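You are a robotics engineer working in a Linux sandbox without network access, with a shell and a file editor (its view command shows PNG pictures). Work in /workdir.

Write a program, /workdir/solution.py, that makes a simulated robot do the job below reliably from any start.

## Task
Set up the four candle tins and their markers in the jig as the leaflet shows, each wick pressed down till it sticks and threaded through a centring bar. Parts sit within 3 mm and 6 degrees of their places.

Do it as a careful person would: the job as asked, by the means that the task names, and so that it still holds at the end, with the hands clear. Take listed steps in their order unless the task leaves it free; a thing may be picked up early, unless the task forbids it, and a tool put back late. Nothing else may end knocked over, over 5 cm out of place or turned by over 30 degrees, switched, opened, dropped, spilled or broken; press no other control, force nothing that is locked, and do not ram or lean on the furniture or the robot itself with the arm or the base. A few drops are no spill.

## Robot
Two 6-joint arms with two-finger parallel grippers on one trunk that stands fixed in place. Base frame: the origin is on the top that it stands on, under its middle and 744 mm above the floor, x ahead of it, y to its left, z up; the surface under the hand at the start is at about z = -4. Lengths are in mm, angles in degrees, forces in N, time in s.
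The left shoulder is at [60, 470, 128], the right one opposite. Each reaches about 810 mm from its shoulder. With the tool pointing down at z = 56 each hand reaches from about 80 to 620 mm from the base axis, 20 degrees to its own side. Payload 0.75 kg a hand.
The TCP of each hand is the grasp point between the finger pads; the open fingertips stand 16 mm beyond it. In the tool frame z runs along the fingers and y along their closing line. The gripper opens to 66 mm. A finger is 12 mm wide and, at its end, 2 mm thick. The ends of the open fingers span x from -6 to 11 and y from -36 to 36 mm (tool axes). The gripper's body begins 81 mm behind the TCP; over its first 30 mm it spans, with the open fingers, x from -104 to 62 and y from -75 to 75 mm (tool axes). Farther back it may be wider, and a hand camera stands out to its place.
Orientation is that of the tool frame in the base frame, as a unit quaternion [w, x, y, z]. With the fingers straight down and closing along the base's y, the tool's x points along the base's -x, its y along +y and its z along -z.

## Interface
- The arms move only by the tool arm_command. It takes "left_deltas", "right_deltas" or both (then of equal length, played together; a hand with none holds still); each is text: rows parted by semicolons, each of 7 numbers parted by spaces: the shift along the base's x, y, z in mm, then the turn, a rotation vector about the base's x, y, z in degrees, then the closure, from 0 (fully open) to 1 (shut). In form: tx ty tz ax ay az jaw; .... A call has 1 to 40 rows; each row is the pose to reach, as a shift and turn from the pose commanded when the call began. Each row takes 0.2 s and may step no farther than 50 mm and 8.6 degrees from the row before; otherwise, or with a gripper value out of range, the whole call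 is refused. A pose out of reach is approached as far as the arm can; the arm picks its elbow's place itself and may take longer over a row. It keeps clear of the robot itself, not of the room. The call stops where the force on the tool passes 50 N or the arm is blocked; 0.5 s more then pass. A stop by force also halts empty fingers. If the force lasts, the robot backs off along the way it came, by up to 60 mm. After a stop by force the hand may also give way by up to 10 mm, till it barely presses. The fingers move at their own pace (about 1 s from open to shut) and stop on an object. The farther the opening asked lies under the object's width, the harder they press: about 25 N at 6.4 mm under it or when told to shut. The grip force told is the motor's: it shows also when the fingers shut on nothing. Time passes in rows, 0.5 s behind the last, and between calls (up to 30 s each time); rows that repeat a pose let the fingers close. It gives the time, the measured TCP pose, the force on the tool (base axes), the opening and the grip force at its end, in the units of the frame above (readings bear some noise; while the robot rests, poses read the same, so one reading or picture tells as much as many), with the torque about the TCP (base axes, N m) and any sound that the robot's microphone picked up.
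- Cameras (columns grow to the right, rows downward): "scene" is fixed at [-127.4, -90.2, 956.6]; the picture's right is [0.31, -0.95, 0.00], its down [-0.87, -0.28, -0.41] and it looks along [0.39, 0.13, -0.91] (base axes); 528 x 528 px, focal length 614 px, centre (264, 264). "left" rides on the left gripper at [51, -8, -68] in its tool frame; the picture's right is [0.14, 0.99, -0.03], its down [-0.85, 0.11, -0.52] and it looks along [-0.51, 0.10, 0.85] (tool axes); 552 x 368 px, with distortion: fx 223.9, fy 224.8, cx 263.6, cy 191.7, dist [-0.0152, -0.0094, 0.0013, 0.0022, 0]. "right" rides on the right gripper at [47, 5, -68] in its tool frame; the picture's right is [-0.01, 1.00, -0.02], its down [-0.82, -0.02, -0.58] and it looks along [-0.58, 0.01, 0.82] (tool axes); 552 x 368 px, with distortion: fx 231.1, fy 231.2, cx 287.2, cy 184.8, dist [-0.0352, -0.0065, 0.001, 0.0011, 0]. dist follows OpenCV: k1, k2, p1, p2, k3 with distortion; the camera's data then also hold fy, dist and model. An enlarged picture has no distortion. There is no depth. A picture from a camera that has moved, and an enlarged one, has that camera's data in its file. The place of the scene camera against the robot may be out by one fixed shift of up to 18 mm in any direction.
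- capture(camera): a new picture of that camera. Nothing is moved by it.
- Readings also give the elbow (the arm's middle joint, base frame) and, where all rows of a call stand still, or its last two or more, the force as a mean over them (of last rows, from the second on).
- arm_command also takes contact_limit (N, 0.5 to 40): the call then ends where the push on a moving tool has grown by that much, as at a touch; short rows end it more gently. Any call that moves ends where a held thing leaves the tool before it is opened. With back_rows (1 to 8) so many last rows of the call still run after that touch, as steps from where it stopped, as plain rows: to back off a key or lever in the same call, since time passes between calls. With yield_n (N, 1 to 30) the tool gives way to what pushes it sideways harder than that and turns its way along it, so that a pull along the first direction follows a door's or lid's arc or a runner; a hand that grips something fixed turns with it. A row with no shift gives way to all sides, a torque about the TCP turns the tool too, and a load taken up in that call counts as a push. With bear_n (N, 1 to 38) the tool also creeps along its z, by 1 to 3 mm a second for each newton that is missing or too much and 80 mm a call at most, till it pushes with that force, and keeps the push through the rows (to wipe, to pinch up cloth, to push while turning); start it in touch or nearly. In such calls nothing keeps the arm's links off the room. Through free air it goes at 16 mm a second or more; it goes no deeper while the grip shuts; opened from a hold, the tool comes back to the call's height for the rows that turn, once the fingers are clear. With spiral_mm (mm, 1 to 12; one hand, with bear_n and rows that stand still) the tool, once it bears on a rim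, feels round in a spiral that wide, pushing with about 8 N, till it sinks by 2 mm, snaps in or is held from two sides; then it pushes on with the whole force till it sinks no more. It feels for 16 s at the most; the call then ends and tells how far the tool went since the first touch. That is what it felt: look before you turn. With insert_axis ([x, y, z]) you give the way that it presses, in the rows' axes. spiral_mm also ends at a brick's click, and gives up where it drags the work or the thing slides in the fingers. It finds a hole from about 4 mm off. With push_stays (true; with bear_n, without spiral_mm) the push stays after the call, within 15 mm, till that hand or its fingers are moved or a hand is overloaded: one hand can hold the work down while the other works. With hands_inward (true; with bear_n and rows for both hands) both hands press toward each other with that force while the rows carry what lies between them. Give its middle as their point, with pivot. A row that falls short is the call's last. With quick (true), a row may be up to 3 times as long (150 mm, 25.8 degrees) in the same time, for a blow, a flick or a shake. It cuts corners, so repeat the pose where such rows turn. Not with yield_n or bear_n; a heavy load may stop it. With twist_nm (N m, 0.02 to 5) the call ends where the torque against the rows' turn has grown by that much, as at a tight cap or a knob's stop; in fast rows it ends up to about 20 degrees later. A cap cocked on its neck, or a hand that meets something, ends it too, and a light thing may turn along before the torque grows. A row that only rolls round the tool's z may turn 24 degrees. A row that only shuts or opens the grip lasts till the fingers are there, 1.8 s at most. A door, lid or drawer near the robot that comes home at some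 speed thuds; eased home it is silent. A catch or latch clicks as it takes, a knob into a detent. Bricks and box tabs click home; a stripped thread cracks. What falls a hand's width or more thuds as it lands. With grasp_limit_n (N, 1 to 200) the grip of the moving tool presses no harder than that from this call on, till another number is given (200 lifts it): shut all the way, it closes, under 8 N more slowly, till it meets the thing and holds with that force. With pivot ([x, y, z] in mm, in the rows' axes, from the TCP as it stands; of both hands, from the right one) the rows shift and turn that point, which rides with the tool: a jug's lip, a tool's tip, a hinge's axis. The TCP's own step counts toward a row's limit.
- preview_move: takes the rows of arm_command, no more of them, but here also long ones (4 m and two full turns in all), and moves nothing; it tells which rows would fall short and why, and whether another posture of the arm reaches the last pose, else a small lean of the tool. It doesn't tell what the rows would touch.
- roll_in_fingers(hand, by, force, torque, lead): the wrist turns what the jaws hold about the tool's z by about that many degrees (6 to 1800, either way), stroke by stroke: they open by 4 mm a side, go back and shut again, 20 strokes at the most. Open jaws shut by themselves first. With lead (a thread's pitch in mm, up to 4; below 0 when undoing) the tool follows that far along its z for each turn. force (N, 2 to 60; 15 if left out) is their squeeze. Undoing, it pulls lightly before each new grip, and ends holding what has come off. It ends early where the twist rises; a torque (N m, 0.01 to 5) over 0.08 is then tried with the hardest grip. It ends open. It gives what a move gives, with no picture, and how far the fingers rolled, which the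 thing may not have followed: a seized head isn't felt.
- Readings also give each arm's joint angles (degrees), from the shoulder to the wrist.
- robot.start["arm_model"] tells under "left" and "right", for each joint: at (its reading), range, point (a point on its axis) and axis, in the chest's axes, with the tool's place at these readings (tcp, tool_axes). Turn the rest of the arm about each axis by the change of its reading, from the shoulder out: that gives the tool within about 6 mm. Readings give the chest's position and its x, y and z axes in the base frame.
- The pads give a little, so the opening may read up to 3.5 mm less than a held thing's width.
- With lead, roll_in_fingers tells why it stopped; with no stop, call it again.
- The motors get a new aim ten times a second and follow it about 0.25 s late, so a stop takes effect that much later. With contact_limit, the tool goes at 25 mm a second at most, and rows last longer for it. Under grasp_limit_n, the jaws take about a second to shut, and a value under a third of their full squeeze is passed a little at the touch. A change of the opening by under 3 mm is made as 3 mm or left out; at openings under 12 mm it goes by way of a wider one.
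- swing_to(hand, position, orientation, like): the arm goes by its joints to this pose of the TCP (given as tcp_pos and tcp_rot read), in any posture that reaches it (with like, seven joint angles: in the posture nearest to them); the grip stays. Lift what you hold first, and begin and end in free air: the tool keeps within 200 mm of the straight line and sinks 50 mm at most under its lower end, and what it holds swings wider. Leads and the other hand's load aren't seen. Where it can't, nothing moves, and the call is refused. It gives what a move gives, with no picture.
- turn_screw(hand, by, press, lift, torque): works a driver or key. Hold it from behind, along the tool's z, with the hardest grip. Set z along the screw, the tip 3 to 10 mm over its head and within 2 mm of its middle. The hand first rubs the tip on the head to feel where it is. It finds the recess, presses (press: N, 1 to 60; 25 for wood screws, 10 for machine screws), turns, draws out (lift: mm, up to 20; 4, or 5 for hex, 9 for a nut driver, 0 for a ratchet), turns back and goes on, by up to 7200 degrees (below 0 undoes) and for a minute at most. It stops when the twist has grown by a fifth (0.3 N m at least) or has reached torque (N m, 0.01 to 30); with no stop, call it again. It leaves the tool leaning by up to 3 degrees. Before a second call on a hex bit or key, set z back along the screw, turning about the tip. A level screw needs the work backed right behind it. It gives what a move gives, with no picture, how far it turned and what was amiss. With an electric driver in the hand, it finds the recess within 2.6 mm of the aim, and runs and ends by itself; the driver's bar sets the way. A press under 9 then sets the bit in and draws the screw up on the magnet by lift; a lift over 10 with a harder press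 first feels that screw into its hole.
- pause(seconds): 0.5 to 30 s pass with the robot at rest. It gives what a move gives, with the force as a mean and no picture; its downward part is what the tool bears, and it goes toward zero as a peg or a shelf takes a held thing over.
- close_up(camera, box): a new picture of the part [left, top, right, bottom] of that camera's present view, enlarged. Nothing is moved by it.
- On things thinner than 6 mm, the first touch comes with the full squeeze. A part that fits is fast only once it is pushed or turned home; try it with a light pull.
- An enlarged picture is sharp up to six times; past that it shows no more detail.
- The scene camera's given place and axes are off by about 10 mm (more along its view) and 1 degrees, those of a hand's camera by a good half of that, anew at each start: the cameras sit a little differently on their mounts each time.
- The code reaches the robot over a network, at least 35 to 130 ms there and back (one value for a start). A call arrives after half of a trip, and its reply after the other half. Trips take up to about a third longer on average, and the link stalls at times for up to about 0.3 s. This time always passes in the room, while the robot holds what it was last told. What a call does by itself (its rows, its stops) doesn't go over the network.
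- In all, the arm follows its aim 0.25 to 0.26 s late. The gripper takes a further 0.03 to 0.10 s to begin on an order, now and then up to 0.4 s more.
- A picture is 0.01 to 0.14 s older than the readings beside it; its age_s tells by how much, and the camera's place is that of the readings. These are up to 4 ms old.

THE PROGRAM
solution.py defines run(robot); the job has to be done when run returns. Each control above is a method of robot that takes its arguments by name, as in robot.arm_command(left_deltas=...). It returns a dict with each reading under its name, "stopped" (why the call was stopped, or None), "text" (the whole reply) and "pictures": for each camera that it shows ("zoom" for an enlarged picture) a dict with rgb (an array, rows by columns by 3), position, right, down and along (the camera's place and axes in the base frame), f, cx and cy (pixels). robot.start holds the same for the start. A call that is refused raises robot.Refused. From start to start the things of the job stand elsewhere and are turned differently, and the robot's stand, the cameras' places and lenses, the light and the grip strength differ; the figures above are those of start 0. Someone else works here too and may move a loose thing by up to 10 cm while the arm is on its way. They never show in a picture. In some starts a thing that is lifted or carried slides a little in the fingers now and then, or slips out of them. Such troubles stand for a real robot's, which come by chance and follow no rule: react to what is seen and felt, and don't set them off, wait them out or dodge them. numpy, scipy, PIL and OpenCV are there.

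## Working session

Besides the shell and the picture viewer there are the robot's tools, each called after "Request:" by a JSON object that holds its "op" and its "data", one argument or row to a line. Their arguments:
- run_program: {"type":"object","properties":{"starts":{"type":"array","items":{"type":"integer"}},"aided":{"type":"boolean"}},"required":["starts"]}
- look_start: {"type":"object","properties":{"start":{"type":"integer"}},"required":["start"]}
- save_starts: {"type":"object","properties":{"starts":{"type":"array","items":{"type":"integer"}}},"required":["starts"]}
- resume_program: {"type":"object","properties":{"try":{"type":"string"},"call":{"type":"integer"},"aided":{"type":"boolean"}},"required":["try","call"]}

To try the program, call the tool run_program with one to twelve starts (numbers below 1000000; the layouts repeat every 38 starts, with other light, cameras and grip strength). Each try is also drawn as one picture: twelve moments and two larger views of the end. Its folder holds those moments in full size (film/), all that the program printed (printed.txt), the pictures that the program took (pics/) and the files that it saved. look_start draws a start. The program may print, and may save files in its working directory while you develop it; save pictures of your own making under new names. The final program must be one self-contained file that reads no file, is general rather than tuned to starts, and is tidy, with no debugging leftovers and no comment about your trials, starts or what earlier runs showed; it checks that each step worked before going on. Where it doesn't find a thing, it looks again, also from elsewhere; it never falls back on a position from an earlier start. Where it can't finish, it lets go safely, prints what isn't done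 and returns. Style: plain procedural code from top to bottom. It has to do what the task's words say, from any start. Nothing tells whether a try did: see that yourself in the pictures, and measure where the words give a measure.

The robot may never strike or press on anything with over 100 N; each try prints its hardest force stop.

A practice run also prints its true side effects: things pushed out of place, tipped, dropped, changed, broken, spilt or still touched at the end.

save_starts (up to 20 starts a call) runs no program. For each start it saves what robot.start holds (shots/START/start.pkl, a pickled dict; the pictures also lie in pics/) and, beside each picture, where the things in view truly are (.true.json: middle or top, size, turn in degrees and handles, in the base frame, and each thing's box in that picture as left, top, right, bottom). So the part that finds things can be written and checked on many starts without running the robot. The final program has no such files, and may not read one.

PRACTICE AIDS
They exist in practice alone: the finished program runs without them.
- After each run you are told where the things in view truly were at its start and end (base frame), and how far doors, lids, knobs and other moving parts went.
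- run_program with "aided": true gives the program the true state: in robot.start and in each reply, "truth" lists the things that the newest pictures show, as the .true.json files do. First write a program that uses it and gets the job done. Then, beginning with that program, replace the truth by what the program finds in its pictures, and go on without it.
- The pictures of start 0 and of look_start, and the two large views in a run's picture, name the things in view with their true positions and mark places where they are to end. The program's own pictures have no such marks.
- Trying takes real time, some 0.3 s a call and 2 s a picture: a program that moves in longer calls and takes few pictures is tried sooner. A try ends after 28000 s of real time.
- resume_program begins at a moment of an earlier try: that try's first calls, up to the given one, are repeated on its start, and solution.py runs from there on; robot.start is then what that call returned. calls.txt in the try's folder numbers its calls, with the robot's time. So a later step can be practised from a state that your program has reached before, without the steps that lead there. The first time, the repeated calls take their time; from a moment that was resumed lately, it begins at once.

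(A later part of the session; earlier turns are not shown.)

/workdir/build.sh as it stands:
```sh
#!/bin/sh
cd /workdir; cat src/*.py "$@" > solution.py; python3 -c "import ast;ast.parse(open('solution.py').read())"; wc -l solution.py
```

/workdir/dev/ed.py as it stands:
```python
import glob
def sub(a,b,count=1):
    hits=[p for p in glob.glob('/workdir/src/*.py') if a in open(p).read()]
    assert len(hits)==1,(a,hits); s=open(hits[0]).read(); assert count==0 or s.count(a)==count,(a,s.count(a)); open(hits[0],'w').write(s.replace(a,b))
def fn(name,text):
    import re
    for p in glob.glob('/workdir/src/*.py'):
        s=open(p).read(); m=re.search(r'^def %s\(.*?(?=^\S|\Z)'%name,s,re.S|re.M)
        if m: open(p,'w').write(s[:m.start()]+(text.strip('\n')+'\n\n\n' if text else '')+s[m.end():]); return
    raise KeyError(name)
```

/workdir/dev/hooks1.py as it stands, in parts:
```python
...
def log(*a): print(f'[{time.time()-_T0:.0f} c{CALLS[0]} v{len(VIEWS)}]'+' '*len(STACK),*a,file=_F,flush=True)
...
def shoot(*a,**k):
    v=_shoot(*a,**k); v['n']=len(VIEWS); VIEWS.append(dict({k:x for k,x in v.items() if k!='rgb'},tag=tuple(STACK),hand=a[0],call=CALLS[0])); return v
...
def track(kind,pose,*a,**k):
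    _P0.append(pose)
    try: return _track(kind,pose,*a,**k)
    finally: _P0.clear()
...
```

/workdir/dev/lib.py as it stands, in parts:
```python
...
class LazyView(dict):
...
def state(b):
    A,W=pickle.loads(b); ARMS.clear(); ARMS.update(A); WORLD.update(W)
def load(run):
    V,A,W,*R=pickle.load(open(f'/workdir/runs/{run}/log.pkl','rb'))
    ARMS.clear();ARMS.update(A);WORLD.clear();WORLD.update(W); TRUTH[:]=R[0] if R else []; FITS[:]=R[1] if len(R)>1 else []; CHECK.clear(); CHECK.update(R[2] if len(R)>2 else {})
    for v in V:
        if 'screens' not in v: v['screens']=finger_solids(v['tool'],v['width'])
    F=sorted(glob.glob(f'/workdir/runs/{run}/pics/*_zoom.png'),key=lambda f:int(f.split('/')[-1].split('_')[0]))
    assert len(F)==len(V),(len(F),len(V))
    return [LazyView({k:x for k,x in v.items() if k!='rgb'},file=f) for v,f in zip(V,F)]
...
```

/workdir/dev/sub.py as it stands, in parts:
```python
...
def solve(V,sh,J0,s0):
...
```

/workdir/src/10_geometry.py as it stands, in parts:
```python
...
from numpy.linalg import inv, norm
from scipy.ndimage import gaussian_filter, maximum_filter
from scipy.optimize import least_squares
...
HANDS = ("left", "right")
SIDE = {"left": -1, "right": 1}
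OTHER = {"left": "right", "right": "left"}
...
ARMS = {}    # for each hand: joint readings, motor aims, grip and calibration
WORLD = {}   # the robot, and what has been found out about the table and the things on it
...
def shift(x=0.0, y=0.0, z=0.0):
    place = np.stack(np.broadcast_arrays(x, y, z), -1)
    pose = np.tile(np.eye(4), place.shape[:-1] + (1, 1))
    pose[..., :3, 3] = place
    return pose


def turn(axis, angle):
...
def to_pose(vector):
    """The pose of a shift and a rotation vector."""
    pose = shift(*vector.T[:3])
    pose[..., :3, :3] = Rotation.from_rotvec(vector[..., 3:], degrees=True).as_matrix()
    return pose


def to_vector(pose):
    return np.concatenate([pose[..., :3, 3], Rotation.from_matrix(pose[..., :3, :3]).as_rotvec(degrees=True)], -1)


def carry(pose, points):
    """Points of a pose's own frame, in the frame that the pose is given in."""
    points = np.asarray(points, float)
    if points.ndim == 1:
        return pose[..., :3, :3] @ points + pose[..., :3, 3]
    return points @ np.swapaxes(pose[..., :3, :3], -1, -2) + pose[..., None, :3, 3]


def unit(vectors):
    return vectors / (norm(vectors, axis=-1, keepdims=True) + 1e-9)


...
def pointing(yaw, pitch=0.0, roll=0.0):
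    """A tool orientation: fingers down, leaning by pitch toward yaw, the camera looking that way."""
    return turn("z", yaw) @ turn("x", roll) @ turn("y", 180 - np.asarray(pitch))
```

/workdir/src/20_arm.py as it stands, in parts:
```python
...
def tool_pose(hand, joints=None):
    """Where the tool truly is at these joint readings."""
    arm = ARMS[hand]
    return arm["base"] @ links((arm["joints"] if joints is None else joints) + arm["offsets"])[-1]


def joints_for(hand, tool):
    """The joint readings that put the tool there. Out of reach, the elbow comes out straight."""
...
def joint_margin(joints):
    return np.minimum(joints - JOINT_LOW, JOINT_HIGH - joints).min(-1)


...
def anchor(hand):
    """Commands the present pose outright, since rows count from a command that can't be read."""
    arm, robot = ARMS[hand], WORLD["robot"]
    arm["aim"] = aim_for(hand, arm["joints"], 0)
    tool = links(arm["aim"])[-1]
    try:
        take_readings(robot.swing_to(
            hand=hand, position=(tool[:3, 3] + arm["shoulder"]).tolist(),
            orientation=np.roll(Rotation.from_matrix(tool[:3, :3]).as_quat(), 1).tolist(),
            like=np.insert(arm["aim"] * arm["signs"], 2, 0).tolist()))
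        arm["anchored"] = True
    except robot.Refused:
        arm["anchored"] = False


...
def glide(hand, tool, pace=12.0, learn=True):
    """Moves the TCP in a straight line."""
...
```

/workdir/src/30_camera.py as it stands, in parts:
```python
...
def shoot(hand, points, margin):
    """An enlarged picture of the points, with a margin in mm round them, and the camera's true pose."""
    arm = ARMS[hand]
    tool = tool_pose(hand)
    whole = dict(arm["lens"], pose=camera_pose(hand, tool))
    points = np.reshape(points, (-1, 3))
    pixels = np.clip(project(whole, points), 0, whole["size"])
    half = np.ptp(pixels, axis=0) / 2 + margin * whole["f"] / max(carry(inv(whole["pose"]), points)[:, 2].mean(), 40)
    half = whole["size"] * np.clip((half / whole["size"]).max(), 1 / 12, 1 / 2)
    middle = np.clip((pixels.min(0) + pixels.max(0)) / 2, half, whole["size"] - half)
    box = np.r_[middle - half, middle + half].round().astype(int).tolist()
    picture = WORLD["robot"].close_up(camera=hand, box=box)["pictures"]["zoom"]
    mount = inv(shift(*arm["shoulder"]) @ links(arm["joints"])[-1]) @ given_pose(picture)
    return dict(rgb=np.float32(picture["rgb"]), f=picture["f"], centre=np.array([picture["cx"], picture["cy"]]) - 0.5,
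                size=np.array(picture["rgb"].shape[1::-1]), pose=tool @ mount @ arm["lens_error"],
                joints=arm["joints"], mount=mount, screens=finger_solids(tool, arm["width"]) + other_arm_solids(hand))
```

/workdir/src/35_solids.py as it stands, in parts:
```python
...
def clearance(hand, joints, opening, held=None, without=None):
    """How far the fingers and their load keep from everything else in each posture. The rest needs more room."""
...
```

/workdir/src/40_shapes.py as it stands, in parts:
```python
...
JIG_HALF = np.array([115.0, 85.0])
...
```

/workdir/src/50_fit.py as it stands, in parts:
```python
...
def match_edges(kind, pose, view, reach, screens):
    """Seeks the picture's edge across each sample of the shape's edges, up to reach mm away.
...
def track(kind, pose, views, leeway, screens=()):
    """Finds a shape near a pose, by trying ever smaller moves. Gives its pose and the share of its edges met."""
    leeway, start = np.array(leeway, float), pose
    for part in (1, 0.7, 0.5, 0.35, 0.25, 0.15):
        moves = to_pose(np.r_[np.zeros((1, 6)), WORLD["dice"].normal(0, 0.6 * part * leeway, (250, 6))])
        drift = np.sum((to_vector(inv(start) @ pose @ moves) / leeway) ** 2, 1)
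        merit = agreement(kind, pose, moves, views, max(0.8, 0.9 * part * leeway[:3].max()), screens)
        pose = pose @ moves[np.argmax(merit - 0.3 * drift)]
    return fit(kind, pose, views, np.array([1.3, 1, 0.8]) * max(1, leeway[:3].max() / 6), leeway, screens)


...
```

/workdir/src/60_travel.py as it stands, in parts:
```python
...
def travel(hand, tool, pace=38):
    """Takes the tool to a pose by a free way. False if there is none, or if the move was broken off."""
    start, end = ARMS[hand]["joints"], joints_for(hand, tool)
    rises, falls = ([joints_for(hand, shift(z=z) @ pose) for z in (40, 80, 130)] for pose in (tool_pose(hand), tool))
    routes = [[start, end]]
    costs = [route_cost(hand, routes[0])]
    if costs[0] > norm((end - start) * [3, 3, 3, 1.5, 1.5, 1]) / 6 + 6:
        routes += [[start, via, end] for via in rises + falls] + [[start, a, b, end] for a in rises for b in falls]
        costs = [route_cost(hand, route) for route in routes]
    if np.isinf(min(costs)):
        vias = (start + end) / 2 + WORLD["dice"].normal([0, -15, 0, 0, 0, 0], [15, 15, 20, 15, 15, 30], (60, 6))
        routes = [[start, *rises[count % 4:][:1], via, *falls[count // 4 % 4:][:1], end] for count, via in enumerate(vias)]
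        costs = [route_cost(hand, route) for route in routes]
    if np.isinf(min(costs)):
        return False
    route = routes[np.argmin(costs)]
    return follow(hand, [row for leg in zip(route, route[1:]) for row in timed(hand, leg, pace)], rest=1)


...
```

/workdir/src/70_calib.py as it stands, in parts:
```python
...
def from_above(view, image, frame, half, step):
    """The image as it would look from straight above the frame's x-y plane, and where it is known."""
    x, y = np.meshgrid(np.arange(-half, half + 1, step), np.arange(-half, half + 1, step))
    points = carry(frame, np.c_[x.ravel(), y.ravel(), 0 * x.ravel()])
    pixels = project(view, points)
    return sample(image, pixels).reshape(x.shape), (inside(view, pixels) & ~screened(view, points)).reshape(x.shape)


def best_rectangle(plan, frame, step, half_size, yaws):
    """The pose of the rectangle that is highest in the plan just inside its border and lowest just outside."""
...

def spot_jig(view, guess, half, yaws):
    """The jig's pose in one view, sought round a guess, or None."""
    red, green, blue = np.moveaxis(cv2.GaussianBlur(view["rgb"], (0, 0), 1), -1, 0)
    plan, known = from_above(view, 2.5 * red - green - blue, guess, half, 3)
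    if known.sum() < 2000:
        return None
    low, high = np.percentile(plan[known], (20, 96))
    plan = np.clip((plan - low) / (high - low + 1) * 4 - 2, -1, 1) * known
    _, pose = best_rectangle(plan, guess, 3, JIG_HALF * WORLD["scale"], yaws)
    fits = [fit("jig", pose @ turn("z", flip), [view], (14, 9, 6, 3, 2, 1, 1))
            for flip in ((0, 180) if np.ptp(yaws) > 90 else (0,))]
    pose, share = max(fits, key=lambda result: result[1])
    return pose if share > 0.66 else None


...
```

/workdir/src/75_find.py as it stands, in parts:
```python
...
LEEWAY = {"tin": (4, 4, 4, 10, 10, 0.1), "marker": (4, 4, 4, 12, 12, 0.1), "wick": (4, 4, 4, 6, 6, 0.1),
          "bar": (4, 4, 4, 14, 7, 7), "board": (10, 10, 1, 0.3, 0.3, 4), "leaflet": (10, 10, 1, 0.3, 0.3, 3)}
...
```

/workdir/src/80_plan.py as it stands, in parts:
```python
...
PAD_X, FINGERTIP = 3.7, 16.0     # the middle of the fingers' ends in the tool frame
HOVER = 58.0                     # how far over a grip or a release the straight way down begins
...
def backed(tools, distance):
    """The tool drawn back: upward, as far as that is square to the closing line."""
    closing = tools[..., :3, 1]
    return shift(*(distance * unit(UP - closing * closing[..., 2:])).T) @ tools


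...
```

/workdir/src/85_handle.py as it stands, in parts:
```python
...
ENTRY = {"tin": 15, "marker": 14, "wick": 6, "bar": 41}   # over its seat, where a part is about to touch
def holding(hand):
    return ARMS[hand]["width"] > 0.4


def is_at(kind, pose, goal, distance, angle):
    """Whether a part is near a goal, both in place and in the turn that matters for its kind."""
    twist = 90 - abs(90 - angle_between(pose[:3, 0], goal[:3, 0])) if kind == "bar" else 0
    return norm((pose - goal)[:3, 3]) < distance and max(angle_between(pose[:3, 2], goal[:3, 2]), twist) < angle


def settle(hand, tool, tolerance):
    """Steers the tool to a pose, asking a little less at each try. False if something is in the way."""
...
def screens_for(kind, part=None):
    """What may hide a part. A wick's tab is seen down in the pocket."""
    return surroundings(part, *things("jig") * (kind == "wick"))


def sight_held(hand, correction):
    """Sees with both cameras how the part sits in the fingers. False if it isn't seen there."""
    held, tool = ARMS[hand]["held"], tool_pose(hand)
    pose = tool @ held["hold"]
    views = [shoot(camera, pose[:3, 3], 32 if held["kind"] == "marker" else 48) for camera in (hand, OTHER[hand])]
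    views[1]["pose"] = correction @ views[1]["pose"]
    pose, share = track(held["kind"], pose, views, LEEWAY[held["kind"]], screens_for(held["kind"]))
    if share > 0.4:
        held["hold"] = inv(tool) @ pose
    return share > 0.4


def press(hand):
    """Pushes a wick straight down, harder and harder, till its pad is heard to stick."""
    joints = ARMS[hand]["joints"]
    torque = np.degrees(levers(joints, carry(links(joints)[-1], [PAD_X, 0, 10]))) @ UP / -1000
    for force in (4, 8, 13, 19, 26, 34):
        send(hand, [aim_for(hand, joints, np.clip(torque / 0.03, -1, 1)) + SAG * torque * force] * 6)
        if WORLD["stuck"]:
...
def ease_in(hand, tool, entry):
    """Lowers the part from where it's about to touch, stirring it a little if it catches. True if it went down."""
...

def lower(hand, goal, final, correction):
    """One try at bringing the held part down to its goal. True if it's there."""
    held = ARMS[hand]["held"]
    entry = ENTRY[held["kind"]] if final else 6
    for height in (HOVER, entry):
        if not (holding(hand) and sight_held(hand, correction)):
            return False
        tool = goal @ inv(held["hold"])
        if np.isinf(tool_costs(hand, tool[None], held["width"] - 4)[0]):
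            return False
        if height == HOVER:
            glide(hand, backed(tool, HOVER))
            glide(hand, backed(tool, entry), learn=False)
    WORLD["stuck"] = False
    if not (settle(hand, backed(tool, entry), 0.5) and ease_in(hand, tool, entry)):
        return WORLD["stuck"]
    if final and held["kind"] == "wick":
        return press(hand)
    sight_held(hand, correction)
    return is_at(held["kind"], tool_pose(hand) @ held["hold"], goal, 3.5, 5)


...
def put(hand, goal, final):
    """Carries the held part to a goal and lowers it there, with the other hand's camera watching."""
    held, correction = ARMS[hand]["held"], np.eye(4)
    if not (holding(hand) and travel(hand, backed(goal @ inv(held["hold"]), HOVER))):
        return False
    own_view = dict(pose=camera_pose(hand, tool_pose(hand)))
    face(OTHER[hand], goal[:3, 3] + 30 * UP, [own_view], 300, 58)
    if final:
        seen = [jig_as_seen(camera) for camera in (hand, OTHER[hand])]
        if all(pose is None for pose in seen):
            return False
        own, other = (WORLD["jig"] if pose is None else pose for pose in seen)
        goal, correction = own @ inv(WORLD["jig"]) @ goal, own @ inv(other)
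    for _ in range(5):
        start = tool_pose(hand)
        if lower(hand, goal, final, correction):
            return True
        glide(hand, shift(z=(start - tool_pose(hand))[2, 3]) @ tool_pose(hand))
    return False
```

```bash
cd /workdir && export OMP_NUM_THREADS=1 OPENBLAS_NUM_THREADS=1 && python3 dev/summ.py 011 012 | cut -c1-420
```

```text
== 011_start25
SURVEY@c65 id id id id id id id id id id id id id id
c202 black tin: L1,0 68 j96 j81 | 62 61 67 chk 80
c245 black tin: L1,0 62 j90 j87 | 58 56 60 chk 82
c276 gold tin: L0,0 77 j89 j80 | 86 79 87 chk 89
c316 gold tin: L1,0 89 j66 j78 | 78 80 82 chk 89
c350 wick: R19,20 72 j95 j94 | 92 90(#32 2.5mm 0.2d) snap chk 90
c388 wick: R10,10 93 j95 j94 | 90 85 snap chk 93
c418 wick: R0,0 93 j100 j96 | 77 86 settle:FAIL@c446 lower:FAIL@c446 | 83 90 snap chk 79
c474 wick: R0,0 95 j96 j93 | 96 95(#52 2.2mm 0.0d) snap chk 86
c507 bar: R6,20 91 j96 j93 | 90 87 70 chk 91(#60 1.9mm 0.3d)
c544 bar: R0,0 96 j83 j89 | 78 74 64 chk 87
c586 bar: R1,0 88 j72 j97 | 92 91 77 chk 84
c622 bar: R6,20 99 j96 j91 | 96 92 81 chk 81
c654 purple marker: L11,10 97 j96 j11(#84 0.4mm 0.0d) | 82 78(#86 2.8mm 0.9d) settle:FAIL@c684 lower:FAIL@c684 | 78(#87 3.1mm 0.9d) 75(#88 3.1mm 1.0d) 71 chk 93
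c714 yellow marker: L10,10 100 j83 j75 | 92 88 93 chk 96 END 787s c745
== 012_start10
SURVEY@c67 travel:FAIL@c71 travel:FAIL@c71 id id id id id id id id id id id id id id
c204 gold tin: L1,0 83 j100 j88 | 80 75 79 chk 83(#6 1.1mm 2.1d)
c239 black tin: L0,0 85 j88 j87 | 68 64 67 chk 85
c272 gold tin: L1,0 71 j92 j89 | 77 75 82 chk 85
c304 black tin: L1,0 72 j82 j77 | 63 57 67 chk 92
c335 wick: R10,10 91 j94 j98 | 85 85 snap chk 69
c368 wick: R0,0 95 j100 j92 | 82 79 snap chk 87
c397 wick: R0,0 98 j94 j93 | 88 81 snap chk 79
c427 wick: R0,0 74 j98 j95 | 79(#49 2.4mm 2.7d) 87 snap chk 86
c458 bar: R0,0 97 j97 j84 | 86 79 84 chk 89
c489 bar: R1,0 99 j98 j93 | 78 68(#63 2.1mm 3.0d) 66 chk 90
c524 bar: R6,20 94 j94 j86 | 90 92 91 chk 86
c556 bar: R30,60>rest 93 | 78 83 77 id R50,40 88 j93 j96 | 92 92 87 chk 82
c628 yellow marker: L1,0 95 j90 j84 | 83 87 84 chk 86
c661 purple marker: L41,50 90 j97 j96 | 97 90 96 chk 90 END 897s c695
== 012_start17
SURVEY@c65 id id id id id id id id id id id id id id
c202 gold tin: L1,0 82 j88 j84 | 85 82 78 chk 92
c235 gold tin: L16,10 62 j96 j89 | 82 71(#11 4.0mm 2.1d) 81(#12 2.3mm 1.8d) chk 88
c267 black tin: L0,0 73 j85 j90 | 75 72 73 chk 85
c297 black tin: L0,0 81 j98 j90 | 77 71 72 chk 87
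c330 wick: R10,10 91 j97 j92(#30 2.9mm 0.1d) | 68(#31 2.1mm 0.5d) 84(#32 2.5mm 0.3d) snap chk 74
c367 wick: R0,0 93 j99 j76 | 86 82 snap chk 81
c399 wick: R0,0 88 j99 j90 | 84 87 snap chk 79
c433 wick: R0,0 98 j95 j93 | 88 88 snap chk 80
c466 bar: R7,20 92 j97 j94 | 83 77 69 chk 59
c497 bar: R30,60>rest 85 | 65(#60 0.6mm 4.0d) 66 60 id L50,40 89 j96 j93 | 96 94 94 chk 90
c564 bar: R30,60>rest 80 | 78 79 71 id L50,40 100 j99 j96 | 87 89 86 chk 86
c625 bar: R10,10>rest 86 | 80 71 67 id L30,60>rest 98 travel:FAIL@c666 put:FAIL@c666 SET_ASIDE@c666 | 94 89 85 set_aside:FAIL@c680 travel:FAIL@c687 id L31,60>rest 96 | 93 88 88 id L40,50 96 j84 j94 | 59(#96 0.5mm 2.1d) 52(#97 1.3mm 7.1d) 46(#98 3.3mm 3.8d) lower:FAIL@c743 | 83(#99 3.7mm 5.8d) 75 69(#101 1.2mm 2.5d) chk 88
c766 yellow marker: L1,0 90 j79 j83 | 91 89 96 chk 93
c801 purple marker: L10,10 93 j100 j98 | 95(#113 2.3mm 0.9d) 92 91 chk 90 END 1076s c837
== 012_start20
SURVEY@c65 id id id id id id id id id id id id id id:None/bar id:None/bar id
c216 black tin: L1,0 56 j97 j78 | 60 62 61 chk 91
c255 gold tin: L0,0 83 j90 j82 | 83 79 stir 82 chk 90
c290 black tin: L1,0 68 j97 j73 | 64 62 65 chk 86
c325 gold tin: L1,0 75 j80 j79 | 79 84 82 chk 83
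c358 wick: L20,20 86 j99 j96 | 86(#31 2.9mm 3.8d) 82(#32 6.2mm 1.7d) press:FAIL@c391 lower:FAIL@c391 | 84(#33 5.3mm 3.6d) 71(#34 5.2mm 3.1d) press:FAIL@c410 lower:FAIL@c410 | 82(#35 5.0mm 1.2d) 66(#36 2.7mm 3.4d) press:FAIL@c427 lower:FAIL@c427 | 75 58(#38 3.1mm 2.8d) press:FAIL@c443 lower:FAIL@c443 | 85(#39 5.8mm 7.4d) 75(#40 2.3mm 1.5d) press:FAIL@c459 lower:FAIL@c459 put:FAIL@c460 SET_ASIDE@c460 | 91(#41 4.2mm 5.5
c537 wick: L30,30 58 j95 j93 | 89(#55 2.1mm 3.8d) 71 snap chk 85
c573 wick: R30,30 93 j77 j96 | 89 82 snap chk 84
c608 wick: R20,20 92 j83 j93 | 91 85 snap chk 88
c637 bar: L1,0 96 j98 j91 | 87 81 67 chk 85
c675 bar: R0,0>rest 99 | 83(#78 2.2mm 1.4d) 70 73 id L0,0 89 j85 j93 | 85 89 70 chk 85
c738 bar: R39,60 54 j78 j80 | 94 92 89 chk 83
c775 bar: R40,40 86 j95 j94 | 92 lower:FAIL@c791 | 96 lower:FAIL@c794 | 94 lower:FAIL@c797 | 92 lower:FAIL@c800 | 93 lower:FAIL@c803 put:FAIL@c804 SET_ASIDE@c804 | 91 84 84 set_aside:FAIL@c821 id R40,50 88 j95 j90 | 95 93(#110 2.0mm 0.2d) 90(#111 1.9mm 0.2d) chk 88
c866 purple marker: L8,10>rest 79 | 72(#114 0.2mm 2.0d) 89 78 id R41,50 87 j90 j86 | 96 91 86 chk 95
c930 yellow marker: L32,60 90 j70 j84 | 92 87 stir 84 chk 94 END 1268s c964
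```

```bash
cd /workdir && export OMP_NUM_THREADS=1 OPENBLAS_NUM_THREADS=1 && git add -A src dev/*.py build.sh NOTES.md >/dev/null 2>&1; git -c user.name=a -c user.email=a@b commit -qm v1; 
cat > /tmp/e.py <<'EOF'
exec(open('dev/ed.py').read())
sub("from scipy.ndimage import gaussian_filter, maximum_filter","from scipy.linalg import block_diag\nfrom scipy.ndimage import gaussian_filter")
fn('fit','''
def fit(kind, pose, views, reaches, leeway=(50, 50, 50, 30, 30, 30), screens=(), expected=None):
    """Moves a shape onto its edges in the views. Gives its pose and the share of its edges that were met.

    The leeway tells how far it may lie from where it's expected, along and about its own axes. Each view
    may also be shifted as a whole, by about its slack.
    """
    expected, share = pose if expected is None else expected, 0.0
    prior = 1 / np.square(np.r_[leeway, np.repeat([view["slack"] for view in views], 3)])
    shifts = np.zeros((len(views), 3))
    for reach in reaches:
        matches = [match_edges(kind, pose @ shift(*by), view, reach, screens) for view, by in zip(views, shifts)]
        points, normals, offsets, pixel = map(np.concatenate, zip(*matches))
        found = np.isfinite(offsets)
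        if found.sum() < 8:
            return pose, 0.0
        effect = np.c_[normals, np.radians(np.cross(points, normals)), block_diag(*[match[1] for match in matches])][found]
        offsets, grain = offsets[found], 0.5 * pixel[found] + (0.1 if kind == "jig" else 0.25)
        drift, step = np.r_[to_vector(inv(expected) @ pose), shifts.ravel()], 0 * prior
        for width in (1.0, 0.6, 0.4, 0.25, 0.25):
            weights = (1 + ((offsets - effect @ step) / np.maximum(width * reach, grain)) ** 2) ** -2
            weights = weights / np.maximum(2 * grain, 0.5 * reach) ** 2
            step = np.linalg.solve(effect.T @ (effect * weights[:, None]) + np.diag(prior),
                                   effect.T @ (weights * offsets) - prior * drift)
        pose, shifts = pose @ to_pose(step[:6]), shifts + step[6:].reshape(-1, 3)
        share = np.sum(abs(offsets - effect @ step) < 1.4 * grain) / max(len(points), 20)
    fit.shifts = shifts
    return pose, share
''')
sub("max(1, leeway[:3].max() / 6), leeway, screens)","max(1, leeway[:3].max() / 6), leeway, screens, start)")
sub('''joints=arm["joints"], mount=mount, screens''','''joints=arm["joints"], mount=mount, slack=0.01, screens''')
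EOF
python3 /tmp/e.py
sed -i "s/        if 'screens' not in v:/        v.setdefault('slack',.01)\n        if 'screens' not in v:/" dev/lib.py
cat > dev/t_held.py <<'EOF'
exec(open('dev/lib.py').read())
np.set_printoptions(precision=1,formatter=dict(float=lambda x:f'{x:4.1f}'))
def cases(run):
    V=load(run); last=None
    for i,F in enumerate(FITS):
        if F['where']=='take': last=None
        if F['where']!='lower': continue
        state(F['state']); hand=[h for h in HANDS if ARMS[h]['held']][0]; held=ARMS[hand]['held']; tool=tool_pose(hand)
        if last is None: last=held['hold']; k=0
        yield i,k,F,tool,last,[LazyView(V[n],pose=P) for n,P in F['views']]; k+=1
def dev(tool,hold,pose):
    G=tool@shift(PAD_X,0,11); return to_vector(inv(G)@pose@inv(tool@hold)@G)
def tilt(tool,hold,pose):
    a,b=(inv(tool)@pose)[:3,2],hold[:3,2]; return np.degrees(np.cross(b,a))
if __name__=='__main__':
  for run in sys.argv[2:]:
    for i,k,F,tool,hold,views in cases(run):
        kind=F['kind']
        if kind!=sys.argv[1]: continue
        views[0]['slack'],views[1]['slack']=.3,.7
        c=abs(hold[1,:3]); L=np.array(LEEWAY[kind])*np.r_[1-.9*c,.1+.9*c]
        p,s=fit(kind,tool@hold,views,(3,2,1.3,1,.8),L*.3+.05,screens_for(kind)); sh=norm(fit.shifts,axis=1)
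        q,s2=track(kind,tool@hold,views,L,screens_for(kind)); sh2=norm(fit.shifts,axis=1)
        ray=unit(carry(inv(tool),views[1]['pose'][:3,3]))
        print(i,k,'ray',ray,f'H0 {s:.2f}',dev(tool,hold,p),sh,f'H1 {s2:.2f}',dev(tool,hold,q)[[0,2,4]],sh2)
EOF
python3 dev/t_held.py wick 012_start20 012_start10
```

```text
31 0 ray [-0.0  0.8 -0.6] H0 0.83 [-0.4  0.0  0.4 -0.0 -0.2 -0.0] [ 0.0  0.3] H1 0.81 [-0.7  0.9 -0.2] [ 0.0  0.1]
32 1 ray [ 0.0  0.8 -0.6] H0 0.78 [-0.2  0.0  0.3  0.0 -0.1  0.0] [ 0.0  0.2] H1 0.65 [-0.0 -0.1 -0.1] [ 0.0  0.1]
33 2 ray [-0.0  0.9 -0.5] H0 0.68 [-0.4  0.0  0.6 -0.0  2.7 -0.0] [ 0.0  0.5] H1 0.78 [-0.9  1.7  3.5] [ 0.0  0.1]
34 3 ray [-0.0  0.8 -0.6] H0 0.76 [ 0.0 -0.0  0.0  0.0  3.3  0.0] [ 0.1  0.1] H1 0.76 [-0.7  1.6  3.6] [ 0.0  0.1]
35 4 ray [-0.1  0.9 -0.4] H0 0.83 [-0.6  0.0  1.2 -0.0  2.0 -0.0] [ 0.0  0.5] H1 0.86 [-0.8  1.8  2.1] [ 0.0  0.2]
36 5 ray [-0.0  0.8 -0.6] H0 0.85 [-0.4  0.0  0.9 -0.0  1.8 -0.0] [ 0.0  0.4] H1 0.82 [-0.6  1.6  1.9] [ 0.0  0.1]
37 6 ray [-0.1  0.9 -0.4] H0 0.95 [-0.5 -0.0  0.5 -0.0  1.9 -0.0] [ 0.0  0.3] H1 0.90 [-1.0  1.6  2.0] [ 0.0  0.3]
38 7 ray [-0.1  0.9 -0.5] H0 0.80 [-0.3 -0.0  0.9 -0.0  1.7 -0.0] [ 0.1  0.4] H1 0.74 [-0.7  1.5  2.0] [ 0.0  0.2]
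39 8 ray [-0.1  0.9 -0.3] H0 0.81 [-0.4  0.0  0.4 -0.0  1.8 -0.0] [ 0.1  0.1] H1 0.84 [-0.7  1.2  1.8] [ 0.0  0.0]
40 9 ray [-0.0  0.8 -0.6] H0 0.82 [-0.6 -0.0  0.8 -0.0  1.6 -0.0] [ 0.1  0.4] H1 0.85 [-1.0  1.7  1.8] [ 0.0  0.1]
41 10 ray [ 0.1 -0.7 -0.7] H0 0.90 [ 0.1 -0.0  0.9  0.0  1.6  0.0] [ 0.0  0.4] H1 0.89 [-0.1  1.4  1.7] [ 0.0  0.2]
42 11 ray [ 0.2 -0.7 -0.7] H0 0.92 [-0.5 -0.0  1.1  0.1  1.7  0.0] [ 0.1  0.8] H1 0.94 [-0.8  2.0  1.8] [ 0.1  0.4]
43 12 ray [ 0.1 -0.7 -0.7] H0 0.97 [-0.2 -0.0  0.9  0.0  1.7  0.0] [ 0.1  0.7] H1 0.97 [-0.4  1.4  1.8] [ 0.1  0.5]
47 0 ray [-0.4  0.8 -0.5] H0 0.84 [-0.3  0.0  0.2 -0.0 -0.3 -0.0] [ 0.0  0.3] H1 0.81 [-0.4  0.3 -0.3] [ 0.0  0.3]
48 1 ray [-0.3  0.7 -0.7] H0 0.82 [-0.0 -0.0 -0.0 -0.0 -0.4 -0.0] [ 0.0  0.0] H1 0.42 [-0.3  4.6  4.2] [ 0.0  0.2]
49 2 ray [-0.4  0.7 -0.6] H0 0.84 [-0.3 -0.0 -0.1  0.0 -0.3  0.0] [ 0.1  0.1] H1 0.84 [-0.3 -0.1 -0.3] [ 0.0  0.1]
50 3 ray [-0.3  0.7 -0.7] H0 0.80 [-0.1  0.0  0.2 -0.0 -0.3  0.0] [ 0.2  0.1] H1 0.80 [-0.1  0.3 -0.3] [ 0.1  0.0]
55 0 ray [ 0.2  0.8 -0.5] H0 0.92 [-0.6  0.0 -0.1  0.0 -0.4  0.0] [ 0.0  0.1] H1 0.92 [-0.7  0.0 -0.5] [ 0.0  0.1]
56 1 ray [ 0.3  0.8 -0.5] H0 0.81 [-0.6  0.0 -0.4  0.0 -0.3  0.0] [ 0.0  0.0] H1 0.81 [-0.6 -0.5 -0.3] [ 0.0  0.1]
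61 0 ray [-0.4  0.8 -0.4] H0 0.89 [ 0.4  0.0  0.3  0.0 -0.1 -0.0] [ 0.0  0.2] H1 0.89 [ 0.4  0.3 -0.1] [ 0.0  0.2]
62 1 ray [-0.4  0.7 -0.5] H0 0.81 [ 0.6 -0.0  0.5  0.0 -0.1 -0.0] [ 0.1  0.1] H1 0.82 [ 0.6  0.7  0.0] [ 0.0  0.1]
67 0 ray [-0.6  0.6 -0.4] H0 0.91 [ 0.4  0.0 -0.0 -0.0  0.3  0.0] [ 0.1  0.1] H1 0.91 [ 0.5 -0.1  0.3] [ 0.0  0.1]
68 1 ray [-0.6  0.6 -0.5] H0 0.85 [ 0.4  0.0 -0.4  0.0  0.3 -0.0] [ 0.0  0.2] H1 0.86 [ 0.6 -0.7  0.2] [ 0.0  0.1]
31 0 ray [-0.8  0.2 -0.6] H0 0.85 [ 0.4 -0.0  0.1 -0.0 -0.1  0.0] [ 0.1  0.1] H1 0.86 [ 0.5  0.1 -0.1] [ 0.0  0.1]
32 1 ray [-0.7  0.2 -0.6] H0 0.86 [ 0.6 -0.1  0.2 -0.0 -0.0  0.0] [ 0.1  0.1] H1 0.85 [ 0.7  0.2 -0.0] [ 0.1  0.1]
37 0 ray [-0.1 -0.8 -0.5] H0 0.87 [ 0.6 -0.0  0.3  0.0  0.1 -0.0] [ 0.0  0.4] H1 0.90 [ 0.7  0.4  0.0] [ 0.0  0.4]
38 1 ray [-0.1 -0.7 -0.7] H0 0.80 [ 0.7 -0.0  0.0  0.0 -0.1 -0.0] [ 0.1  0.4] H1 0.81 [ 0.8 -0.0 -0.1] [ 0.1  0.3]
43 0 ray [-0.8  0.3 -0.5] H0 0.88 [ 0.2 -0.0  0.1 -0.0 -0.1  0.0] [ 0.0  0.1] H1 0.87 [ 0.2  0.1 -0.1] [ 0.0  0.1]
44 1 ray [-0.7  0.2 -0.6] H0 0.82 [ 0.3 -0.0  0.1  0.0 -0.2 -0.0] [ 0.0  0.1] H1 0.82 [ 0.3  0.0 -0.3] [ 0.0  0.1]
49 0 ray [-0.8  0.2 -0.6] H0 0.82 [-0.1 -0.0  0.3 -0.0 -0.4  0.0] [ 0.1  0.3] H1 0.81 [-0.2  0.6 -0.4] [ 0.1  0.2]
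50 1 ray [-0.7  0.2 -0.6] H0 0.88 [-0.1 -0.0  0.2  0.0 -0.3 -0.0] [ 0.0  0.4] H1 0.84 [-2.7  0.3  2.1] [ 0.0  0.2]bash: git: command not found
```

```bash
cd /workdir && export OMP_NUM_THREADS=1 OPENBLAS_NUM_THREADS=1 && cat > dev/t_held2.py <<'EOF'
__name__='x'; exec(open('dev/t_held.py').read())
rng=np.random.default_rng(1)
def method(kind,tool,hold,views):
    c=abs(hold[1,:3]); L=np.array(LEEWAY[kind])*np.r_[1-.9*c,.1+.9*c]; S=screens_for(kind)
    p,s=fit(kind,tool@hold,views,(3,2,1.3,1,.8),L*.3+.05,S)
    q,s2=track(kind,tool@hold,views,L*1.5,S)
    return (q,s2,1) if s2>s+.1 else (p,s,0)
for run in [['012_start20','011_start25'],['012_start10','012_start17']][int(sys.argv[1])]:
    n=bad=0
    for i,k,F,tool,hold,views in cases(run):
        kind=F['kind']; views[0]['slack'],views[1]['slack']=.3,.7
        p,s,h=method(kind,tool,hold,views); d=dev(tool,hold,p)
        if h or s<.6 or norm(d[:3])>1.5 or norm(d[3:])>1.5: print(run[-2:],i,k,kind,f'H{h} {s:.2f} was {F["share"]:.2f}',d)
        G=shift(PAD_X,0,11); e=np.array([rng.normal(0,1.5),0,rng.uniform(2,6),0,rng.normal(0,4),0])
        p2,s2,h=method(kind,tool,G@inv(to_pose(e))@inv(G)@hold,views); d2=to_vector(inv(p)@p2); n+=1
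        if norm(d2[:3])>1.5 or norm(d2[3:5])>2: bad+=1; print('      slide',run[-2:],i,k,kind,e[[0,2,4]],f'H{h} {s2:.2f}/{s:.2f}',d2)
    print(run,n,bad)
EOF
python3 dev/t_held2.py 0 > /tmp/a0 & python3 dev/t_held2.py 1 > /tmp/a1; wait; cat /tmp/a0 /tmp/a1
```

```text
      slide 20 3 0 tin [ 0.5  5.8  1.3] H0 0.58/0.63 [-0.1  0.1  2.0 -0.1  0.1 -0.0]
20 5 2 tin H0 0.65 was 0.61 [ 0.0  0.0 -1.0  0.0 -1.7  0.0]
      slide 20 10 0 tin [ 0.4  5.0  2.2] H0 0.70/0.78 [-0.1  0.0  1.5 -0.0 -0.2  0.0]
      slide 20 11 1 tin [-1.1  5.2 -1.9] H0 0.74/0.85 [-0.3  0.1  1.7 -0.1  0.2  0.0]
      slide 20 18 1 tin [-0.4  3.9  4.0] H0 0.60/0.62 [-0.2  0.0  1.8 -0.0 -0.1 -0.0]
      slide 20 32 1 wick [ 0.2  5.4 -2.7] H1 0.80/0.78 [-0.4 -0.1 -5.4  0.2 -0.8 -0.0]
20 33 2 wick H1 0.78 was 0.84 [-0.9  0.0  1.8  0.1  3.6  0.0]
20 34 3 wick H0 0.76 was 0.71 [ 0.0 -0.0  0.0  0.0  3.3  0.0]
      slide 20 34 3 wick [ 0.1  5.0 -2.0] H1 0.78/0.76 [ 0.0  0.1 -1.7 -0.2  0.3 -0.0]
20 35 4 wick H0 0.83 was 0.82 [-0.6  0.0  1.2 -0.0  2.0 -0.0]
20 36 5 wick H0 0.85 was 0.66 [-0.4  0.0  0.9 -0.0  1.8 -0.0]
20 37 6 wick H0 0.95 was 0.75 [-0.5 -0.0  0.5 -0.0  1.9 -0.0]
20 38 7 wick H0 0.80 was 0.58 [-0.3 -0.0  0.9 -0.0  1.7 -0.0]
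20 39 8 wick H0 0.81 was 0.85 [-0.4  0.0  0.4 -0.0  1.8 -0.0]
20 40 9 wick H0 0.82 was 0.75 [-0.6 -0.0  0.8 -0.0  1.6 -0.0]
20 41 10 wick H0 0.90 was 0.91 [ 0.1 -0.0  0.9  0.0  1.6  0.0]
20 42 11 wick H0 0.92 was 0.88 [-0.5 -0.0  1.1  0.1  1.7  0.0]
20 43 12 wick H0 0.97 was 0.82 [-0.2 -0.0  0.9  0.0  1.7  0.0]
      slide 20 48 1 wick [-0.2  4.6  3.1] H0 0.36/0.82 [ 0.3  0.0  4.6  0.0 -1.8  0.0]
      slide 20 50 3 wick [ 1.3  5.3 -2.6] H0 0.58/0.80 [ 0.2 -0.0  5.4  0.0  2.3 -0.0]
      slide 20 56 1 wick [ 1.3  3.6 -0.4] H0 0.77/0.81 [ 0.3 -0.0  2.5  0.0  0.0  0.0]
20 75 2 bar H0 0.71 was 0.67 [-0.2  0.0 -1.7  0.0 -0.4  0.1]
20 78 0 bar H0 0.80 was 0.83 [-0.1 -0.0  2.0  0.1  0.3 -0.1]
20 79 1 bar H0 0.67 was 0.70 [-0.5 -0.0  2.0  0.0  0.1 -0.0]
20 80 2 bar H0 0.73 was 0.73 [-0.4 -0.1  2.0 -0.0  0.5 -0.0]
20 110 1 bar H0 0.95 was 0.93 [-1.4 -0.0  1.0 -0.0 -0.4 -0.2]
20 114 0 marker H0 0.95 was 0.72 [-0.1  0.0  0.1 -0.0  1.7  0.1]
20 120 0 marker H0 0.96 was 0.96 [-1.5 -0.1 -0.9 -0.0  0.7 -0.0]
20 121 1 marker H0 0.89 was 0.91 [-1.9 -0.0 -1.0 -0.0  0.7 -0.0]
20 122 2 marker H0 0.88 was 0.86 [-1.6  0.0 -1.0  0.0  0.7  0.0]
012_start20 67 9
25 11 1 tin H0 0.59 was 0.56 [-0.1  0.1  0.8  0.1 -0.5  0.0]
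25 26 2 tin H0 0.81 was 0.82 [ 0.3  0.0 -0.2  0.0 -2.1 -0.0]
25 32 1 wick H1 0.89 was 0.90 [ 0.2 -0.1  1.2  0.0 -1.1 -0.0]
      slide 25 32 1 wick [ 0.1  3.1  0.8] H0 0.80/0.89 [-0.9  0.1  2.8  0.0  0.4 -0.0]
      slide 25 46 3 wick [ 0.7  2.1 -3.5] H0 0.87/0.89 [-0.1  0.0  1.7  0.0  0.7 -0.0]
      slide 25 86 1 marker [-0.4  4.5  0.0] H1 0.83/0.72 [ 0.4  0.3 -2.3 -0.2  0.8  0.0]
011_start25 42 3
      slide 10 5 2 tin [-0.8  3.6  1.5] H0 0.72/0.77 [-0.5 -0.1  1.6 -0.0  0.1 -0.0]
10 12 2 tin H0 0.72 was 0.67 [ 0.4 -0.0 -0.9 -0.0 -1.8  0.0]
10 17 0 tin H0 0.81 was 0.77 [-1.2 -0.0 -0.9  0.0  1.1  0.0]
10 25 1 tin H0 0.58 was 0.57 [ 0.7  0.0 -0.1  0.0 -1.3 -0.0]
10 26 2 tin H0 0.67 was 0.67 [ 0.7  0.0 -0.0 -0.0 -1.8 -0.0]
      slide 10 62 0 bar [ 0.4  3.9 -1.2] H0 0.76/0.77 [-0.2 -0.0  1.9  0.0  2.8  0.0]
012_start10 41 2
      slide 17 4 1 tin [-1.9  3.1 -3.4] H0 0.72/0.79 [-1.5 -0.1  1.7 -0.1  1.9  0.0]
      slide 17 10 0 tin [-0.6  5.2 -0.7] H0 0.82/0.89 [-0.1 -0.0  1.8  0.0  0.1  0.0]
      slide 17 19 2 tin [ 0.6  2.6 -4.6] H0 0.64/0.76 [-0.5 -0.0  1.4 -0.0  2.6  0.0]
      slide 17 32 1 wick [-0.9  3.6  2.8] H0 0.84/0.83 [-0.8  0.0  1.6  0.0 -0.6 -0.0]
17 113 0 marker H0 0.93 was 0.95 [-0.1 -0.0 -1.7 -0.0 -0.6 -0.0]
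17 114 1 marker H0 0.92 was 0.92 [ 0.1 -0.0 -1.7 -0.0 -0.8 -0.0]
17 115 2 marker H0 0.91 was 0.91 [ 0.0 -0.0 -1.5 -0.0 -0.7 -0.0]
012_start17 56 4
```

```bash
cd /workdir && export OMP_NUM_THREADS=1 OPENBLAS_NUM_THREADS=1 && grep -n -E "c(66[0-9]|68[0-8]) " runs/012_start17/log.txt | cut -c1-190 | head -30; cat > /tmp/t.py <<'EOF'
exec(open('dev/lib.py').read())
V=load('012_start17')
print([k for k in CHECK if 655<k[0]<700])
state(CHECK[666,'put']); h='left'; held=ARMS[h]['held']
tool=backed(held['goal']@inv(held['hold']),HOVER); a=ARMS[h]['joints']; b=joints_for(h,tool); print(a,b,tool_pose(h)[:3,3],tool[:3,3])
P=np.linspace(a,b,15); print(clearance(h,P,18,held)); print(tool_pose(h,P)[:,2,3])
for z in (40,80,130): print(joints_for(h,shift(z=z)@tool_pose(h)),joints_for(h,shift(z=z)@tool))
EOF
python3 /tmp/t.py
```

```text
377:[833 c660 v249]  plan (bar[ 79.7 120.    3.3]t90.1) [232.9 -51.4  55.7]t0.0 = <left bar[ 79.7 120.    3.3]t90.1 cost 26.9 lean 30,60 spot [-29.6   2.6   2.4] -> [  60.  -240.    29.5]t90
378:[833 c660 v249]  take <left bar[ 79.7 120.    3.3]t90.1 cost 26.9 lean 30,60 spot [-29.6   2.6   2.4] -> [  60.  -240.    29.5]t90.0 False> ...
379:[838 c661 v249]   grip left 26 25.4
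380:[841 c663 v250]   fit 85 bar 0.98 shift [-0.4 -0.3 -0. ] turn [-0.  0. -0.] | true-est [ 1.8  2.5 -0.1] tilt 90/90.1
381:[842 c664 v250]   settle True 0 [-0.2  0.1  0. ]
382:[843 c665 v250]   grip left 0 9.5
383:[845 c666 v250]  take = True
384:[845 c666 v250]  put left [  60.  -240.    29.5]t90.0 False ...
385:[846 c666 v250]   travel left [  62.6 -230.6  128.3]t120.0 = False
386:[846 c666 v250]  put = False
387:[846 c666 v250]  set_aside left ...
388:[846 c666 v250]   put left [ 60.  260.    3.3]t90.0 False ...
389:[855 c668 v250]    lower left [ 60.  260.    3.3]t90.0 False [0. 0. 0.]t0.0 ...
395:[864 c680 v256]     fit 88 bar 0.85 shift [ 0.2 -0.2  0.1] turn [-0.  -0.1  0.1] | true-est [ 2.5  1.5 -0. ] tilt 91/90.2
396:[864 c680 v256]    lower = True
397:[864 c680 v256]   put = True
398:[864 c680 v256]  set_aside = None
399:[865 c681 v256]   grip left 26 25.6
400:[865 c682 v256]  let_go left = bar[ 60.5 259.7   3.1]t90.2
401:[874 c687 v258]   travel left [125.9 143.5 158.6]t140.3 = False
[(660, 'take'), (666, 'put'), (666, 'set_aside'), (668, 'lower'), (690, 'take'), (696, 'put'), (698, 'lower')]
[-109.79   -0.02  127.71   35.5    51.12   79.4 ] [-80.31  47.79  52.7  -59.12  38.65  74.55] [ 44.78 142.25  70.8 ] [  62.6  -230.64  128.3 ]
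[ 40.    28.68   5.9  -18.08 -41.19 -57.96 -62.76 -74.16 -63.3  -46.59 -21.59   4.6   26.03  40.    40.  ]
[ 70.8   66.56  63.23  61.    60.06  60.52  62.47  65.96  70.99  77.5   85.43  94.65 104.99 116.28 128.3 ]
[-109.84   -4.63  123.99   32.24   57.82   85.31] [-80.32  46.18  48.   -53.65  42.39  67.09]
[-109.88   -8.1   119.31   29.97   64.61   90.34] [-80.33  45.96  40.77 -48.5   47.36  59.51]
[-109.94  -10.87  112.2    28.19   73.04   95.81] [-80.35  50.34  22.77 -41.97  57.45  48.27]
```

```bash
cd /workdir && ls runs/012_start20 runs/012_start20/film | head -40; du -sh runs; df -h /workdir | tail -1; cat runs/012_start20/printed.txt | head; python3 - <<'EOF'
import pickle
V,A,W,T,*_=pickle.load(open('/workdir/runs/012_start20/log.pkl','rb'))
for x in T[-1][:4]: print(x)
EOF
tail -2 runs/012_start20/calls.txt | cut -c1-150
```

```text
runs/012_start20:
calls.txt
film
film.png
log.pkl
log.txt
pics
printed.txt
solution.py

runs/012_start20/film:
00_0s.png
01_59s.png
02_101s.png
03_166s.png
04_248s.png
05_387s.png
06_540s.png
07_784s.png
08_918s.png
09_1134s.png
10_1330s.png
11_1594s.png
1.4G	runs
/dev/vda        252G  2.8G   79G   4% /
{'name': 'wicking jig', 'centre': [350.0, 132.0, 6.0], 'size': [219.0, 162.0, 29.0], 'yaw': 175.0, 'tilt': 0, 'foot_top_z': [-8.0, 20.0]}
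{'name': 'black candle tin', 'centre': [328.0, 91.0, 29.0], 'size': [52.0, 52.0, 40.0], 'yaw': -153.0, 'tilt': 0, 'foot_top_z': [9.0, 49.0]}
{'name': 'black candle tin', 'centre': [413.0, 83.0, 29.0], 'size': [52.0, 52.0, 40.0], 'yaw': 148.0, 'tilt': 0, 'foot_top_z': [9.0, 49.0]}
{'name': 'gold candle tin', 'centre': [335.0, 175.0, 29.0], 'size': [52.0, 52.0, 40.0], 'yaw': -48.0, 'tilt': 0, 'foot_top_z': [9.0, 49.0]}
963 1590.5 s close_up
964 1593.5 s arm_command
```

```bash
cd /workdir && export OMP_NUM_THREADS=1 OPENBLAS_NUM_THREADS=1 && cat > /tmp/e.py <<'EOF'
exec(open('dev/ed.py').read())
sub("    fit.shifts = shifts\n","")
sub('''            like=np.insert(arm["aim"] * arm["signs"], 2, 0).tolist()))
        arm["anchored"] = True
    except robot.Refused:
        arm["anchored"] = False
''','''            like=np.insert(arm["aim"] * arm["signs"], 2, 0).tolist()))
    except robot.Refused:
        arm["bias"] = np.zeros(6)
''')
sub('''        vias = (start + end) / 2 + WORLD["dice"].normal([0, -15, 0, 0, 0, 0], [15, 15, 20, 15, 15, 30], (60, 6))
''','''        vias = np.linspace((start + end) / 2, joints_for(hand, parking(hand)), 100)
        vias += WORLD["dice"].normal([0, -10, 0, 0, 0, 0], [15, 15, 20, 15, 15, 30], vias.shape)
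''')
fn('park','''
def parking(hand):
    """A tool pose to the side, from where the camera watches the middle of the table."""
    return shift(240, -370 * SIDE[hand], 200) @ pointing(75 * SIDE[hand], 12)


def park(*hands):
    for hand in hands:
        if norm(joints_for(hand, parking(hand)) - ARMS[hand]["joints"]) > 8:
            travel(hand, parking(hand))
''')
fn('spot_jig','''
def spot_jig(view, guess, half, yaws, least_share=0.66):
    """The jig's pose in one view, sought round a guess, or None."""
    red, green, blue = np.moveaxis(cv2.GaussianBlur(view["rgb"], (0, 0), 1), -1, 0)
    plan, known = from_above(view, 2.5 * red - green - blue, guess, half, 3)
    if known.sum() < 2000:
        return None
    low, high = np.percentile(plan[known], (20, 96))
    plan = np.clip((plan - low) / (high - low + 1) * 4 - 2, -1, 1) * known
    _, pose = best_rectangle(plan, guess, 3, JIG_HALF * WORLD["scale"], yaws)
    fits = [fit("jig", pose @ turn("z", flip), [view], (14, 9, 6, 3, 2, 1, 1))
            for flip in ((0, 180) if np.ptp(yaws) > 90 else (0,))]
    pose, share = max(fits, key=lambda result: result[1])
    return pose if share > least_share else None
''')
fn('sight_held','''
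def sight_held(hand, correction):
    """Sees with both cameras how the part sits in the fingers. False if it isn't seen there.

    It can only slide between the pads, and is believed to have slid far only if that fits clearly better.
    """
    held, tool = ARMS[hand]["held"], tool_pose(hand)
    kind, pose, closing = held["kind"], tool @ held["hold"], abs(held["hold"][1, :3])
    own, other = (shoot(camera, pose[:3, 3], 32 if kind == "marker" else 48) for camera in (hand, OTHER[hand]))
    views = [dict(own, slack=0.3), dict(other, slack=0.7, pose=correction @ other["pose"])]
    leeway = LEEWAY[kind] * np.r_[1 - 0.9 * closing, 0.1 + 0.9 * closing]
    finds = [fit(kind, pose, views, (3, 2, 1.3, 1, 0.8), 0.35 * leeway + 0.05, screens_for(kind))]
    finds += [track(kind, pose, views, times * leeway, screens_for(kind)) for times in (1.5, 4)]
    pose, share = finds[np.argmax([share - 0.1 * rank for rank, (_, share) in enumerate(finds)])]
    if share > 0.4:
        held["hold"] = inv(tool) @ pose
    return share > 0.4
''')
fn('lower','''
def lower(hand, goal, final, correction):
    """One try at bringing the held part down to its goal. True if it's there, None if this grip won't do."""
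    held = ARMS[hand]["held"]
    entry = ENTRY[held["kind"]] if final else 6
    for height in (HOVER, entry):
        seen = holding(hand) and (sight_held(hand, correction) or not final)
        tool = goal @ inv(held["hold"])
        joints = joints_for(hand, tool[None])
        if not seen or joint_margin(joints)[0] < -3 or clearance(hand, joints, held["width"])[0] < -2:
            return None
        if height == HOVER:
            glide(hand, backed(tool, HOVER))
            glide(hand, backed(tool, entry), learn=False)
    if not (settle(hand, backed(tool, entry), 0.5) and ease_in(hand, tool, entry)):
        return WORLD["stuck"]
    if final and held["kind"] == "wick":
        return press(hand)
    sight_held(hand, correction)
    return is_at(held["kind"], tool_pose(hand) @ held["hold"], goal, 3.5, 5)
''')
sub('''    for _ in range(5):
        start = tool_pose(hand)
        if lower(hand, goal, final, correction):
            return True
        glide(hand, shift(z=(start - tool_pose(hand))[2, 3]) @ tool_pose(hand))
    return False
''','''    height = tool_pose(hand)[2, 3]
    for _ in range(4):
        outcome = lower(hand, goal, final, correction)
        if outcome:
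            return True
        glide(hand, shift(z=height - tool_pose(hand)[2, 3]) @ tool_pose(hand))
        if outcome is None:
            break
    return False
''')
EOF
python3 /tmp/e.py; grep -n "settle False" -B8 -A2 runs/011_start25/log.txt | cut -c1-170 | head -40
```

```text
187-[456 c425 v164]   grip right 0 1.3
188-[457 c426 v164]  take = True
189-[457 c426 v164]  put right [317.2  -7.5  54.2]t0.0 True ...
190-[461 c429 v165]   fit 41 jig 1.00 shift [-0.2  0.1 -0.1] turn [-0.  0.  0.] 
191-[462 c430 v166]   fit 42 jig 0.96 shift [ 0.2 -0.4  0.2] turn [-0.   0.   0.1] 
192-[462 c430 v166]   lower right [317.1  -7.4  54. ]t0.0 True [-0.4  0.6 -0.4]t0.0 ...
193-[463 c432 v168]    fit 43 wick 0.77 shift [-0.6  0.2 -0.3] turn [-0.3 -0.   0. ] | true-est [1.7 1.6 2.1] tilt 0/0.3
194-[466 c436 v170]    fit 44 wick 0.86 shift [ 0.4 -0.1  0. ] turn [ 0.2 -0.2  0. ] | true-est [1.2 1.  1.3] tilt 0/0.3
195:[472 c446 v170]    settle False 10 [0.3 1.4 2.1]
196-[472 c446 v170]   lower = False
197-[473 c447 v170]   lower right [317.1  -7.4  54. ]t0.0 True [-0.4  0.6 -0.4]t0.0 ...
--
354-[710 c663 v236]   grip left 0 20.0
355-[711 c664 v236]  take = True
356-[711 c664 v236]  put left [165.7 -34.5  33.9]t0.0 True ...
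357-[717 c667 v237]   fit 83 jig 0.96 shift [ 0.1 -0.1 -0.1] turn [-0. -0.  0.] 
358-[717 c668 v238]   fit 84 jig 0.11 shift [-0.4 -0.2 -0. ] turn [ 0. -0. -0.] 
359-[717 c668 v238]   lower left [165.8 -34.6  33.9]t0.0 True [ 0.1 -0.2 -0.1]t0.0 ...
360-[718 c670 v240]    fit 85 marker 0.82 shift [ 0.3 -0.3 -0.4] turn [-0.2  0.7  0.1] | true-est [ 1.3 -1.   0.5] tilt 1/0.9
361-[721 c674 v242]    fit 86 marker 0.78 shift [-0.5 -0.4 -2.7] turn [ 0.2 -0.9 -0. ] | true-est [1.4 0.  1.9] tilt 0/0.8
362:[726 c684 v242]    settle False 10 [-0.3  1.  -0.5]
363-[726 c684 v242]   lower = False
364-[727 c685 v242]   lower left [165.8 -34.6  33.9]t0.0 True [ 0.1 -0.2 -0.1]t0.0 ...
```

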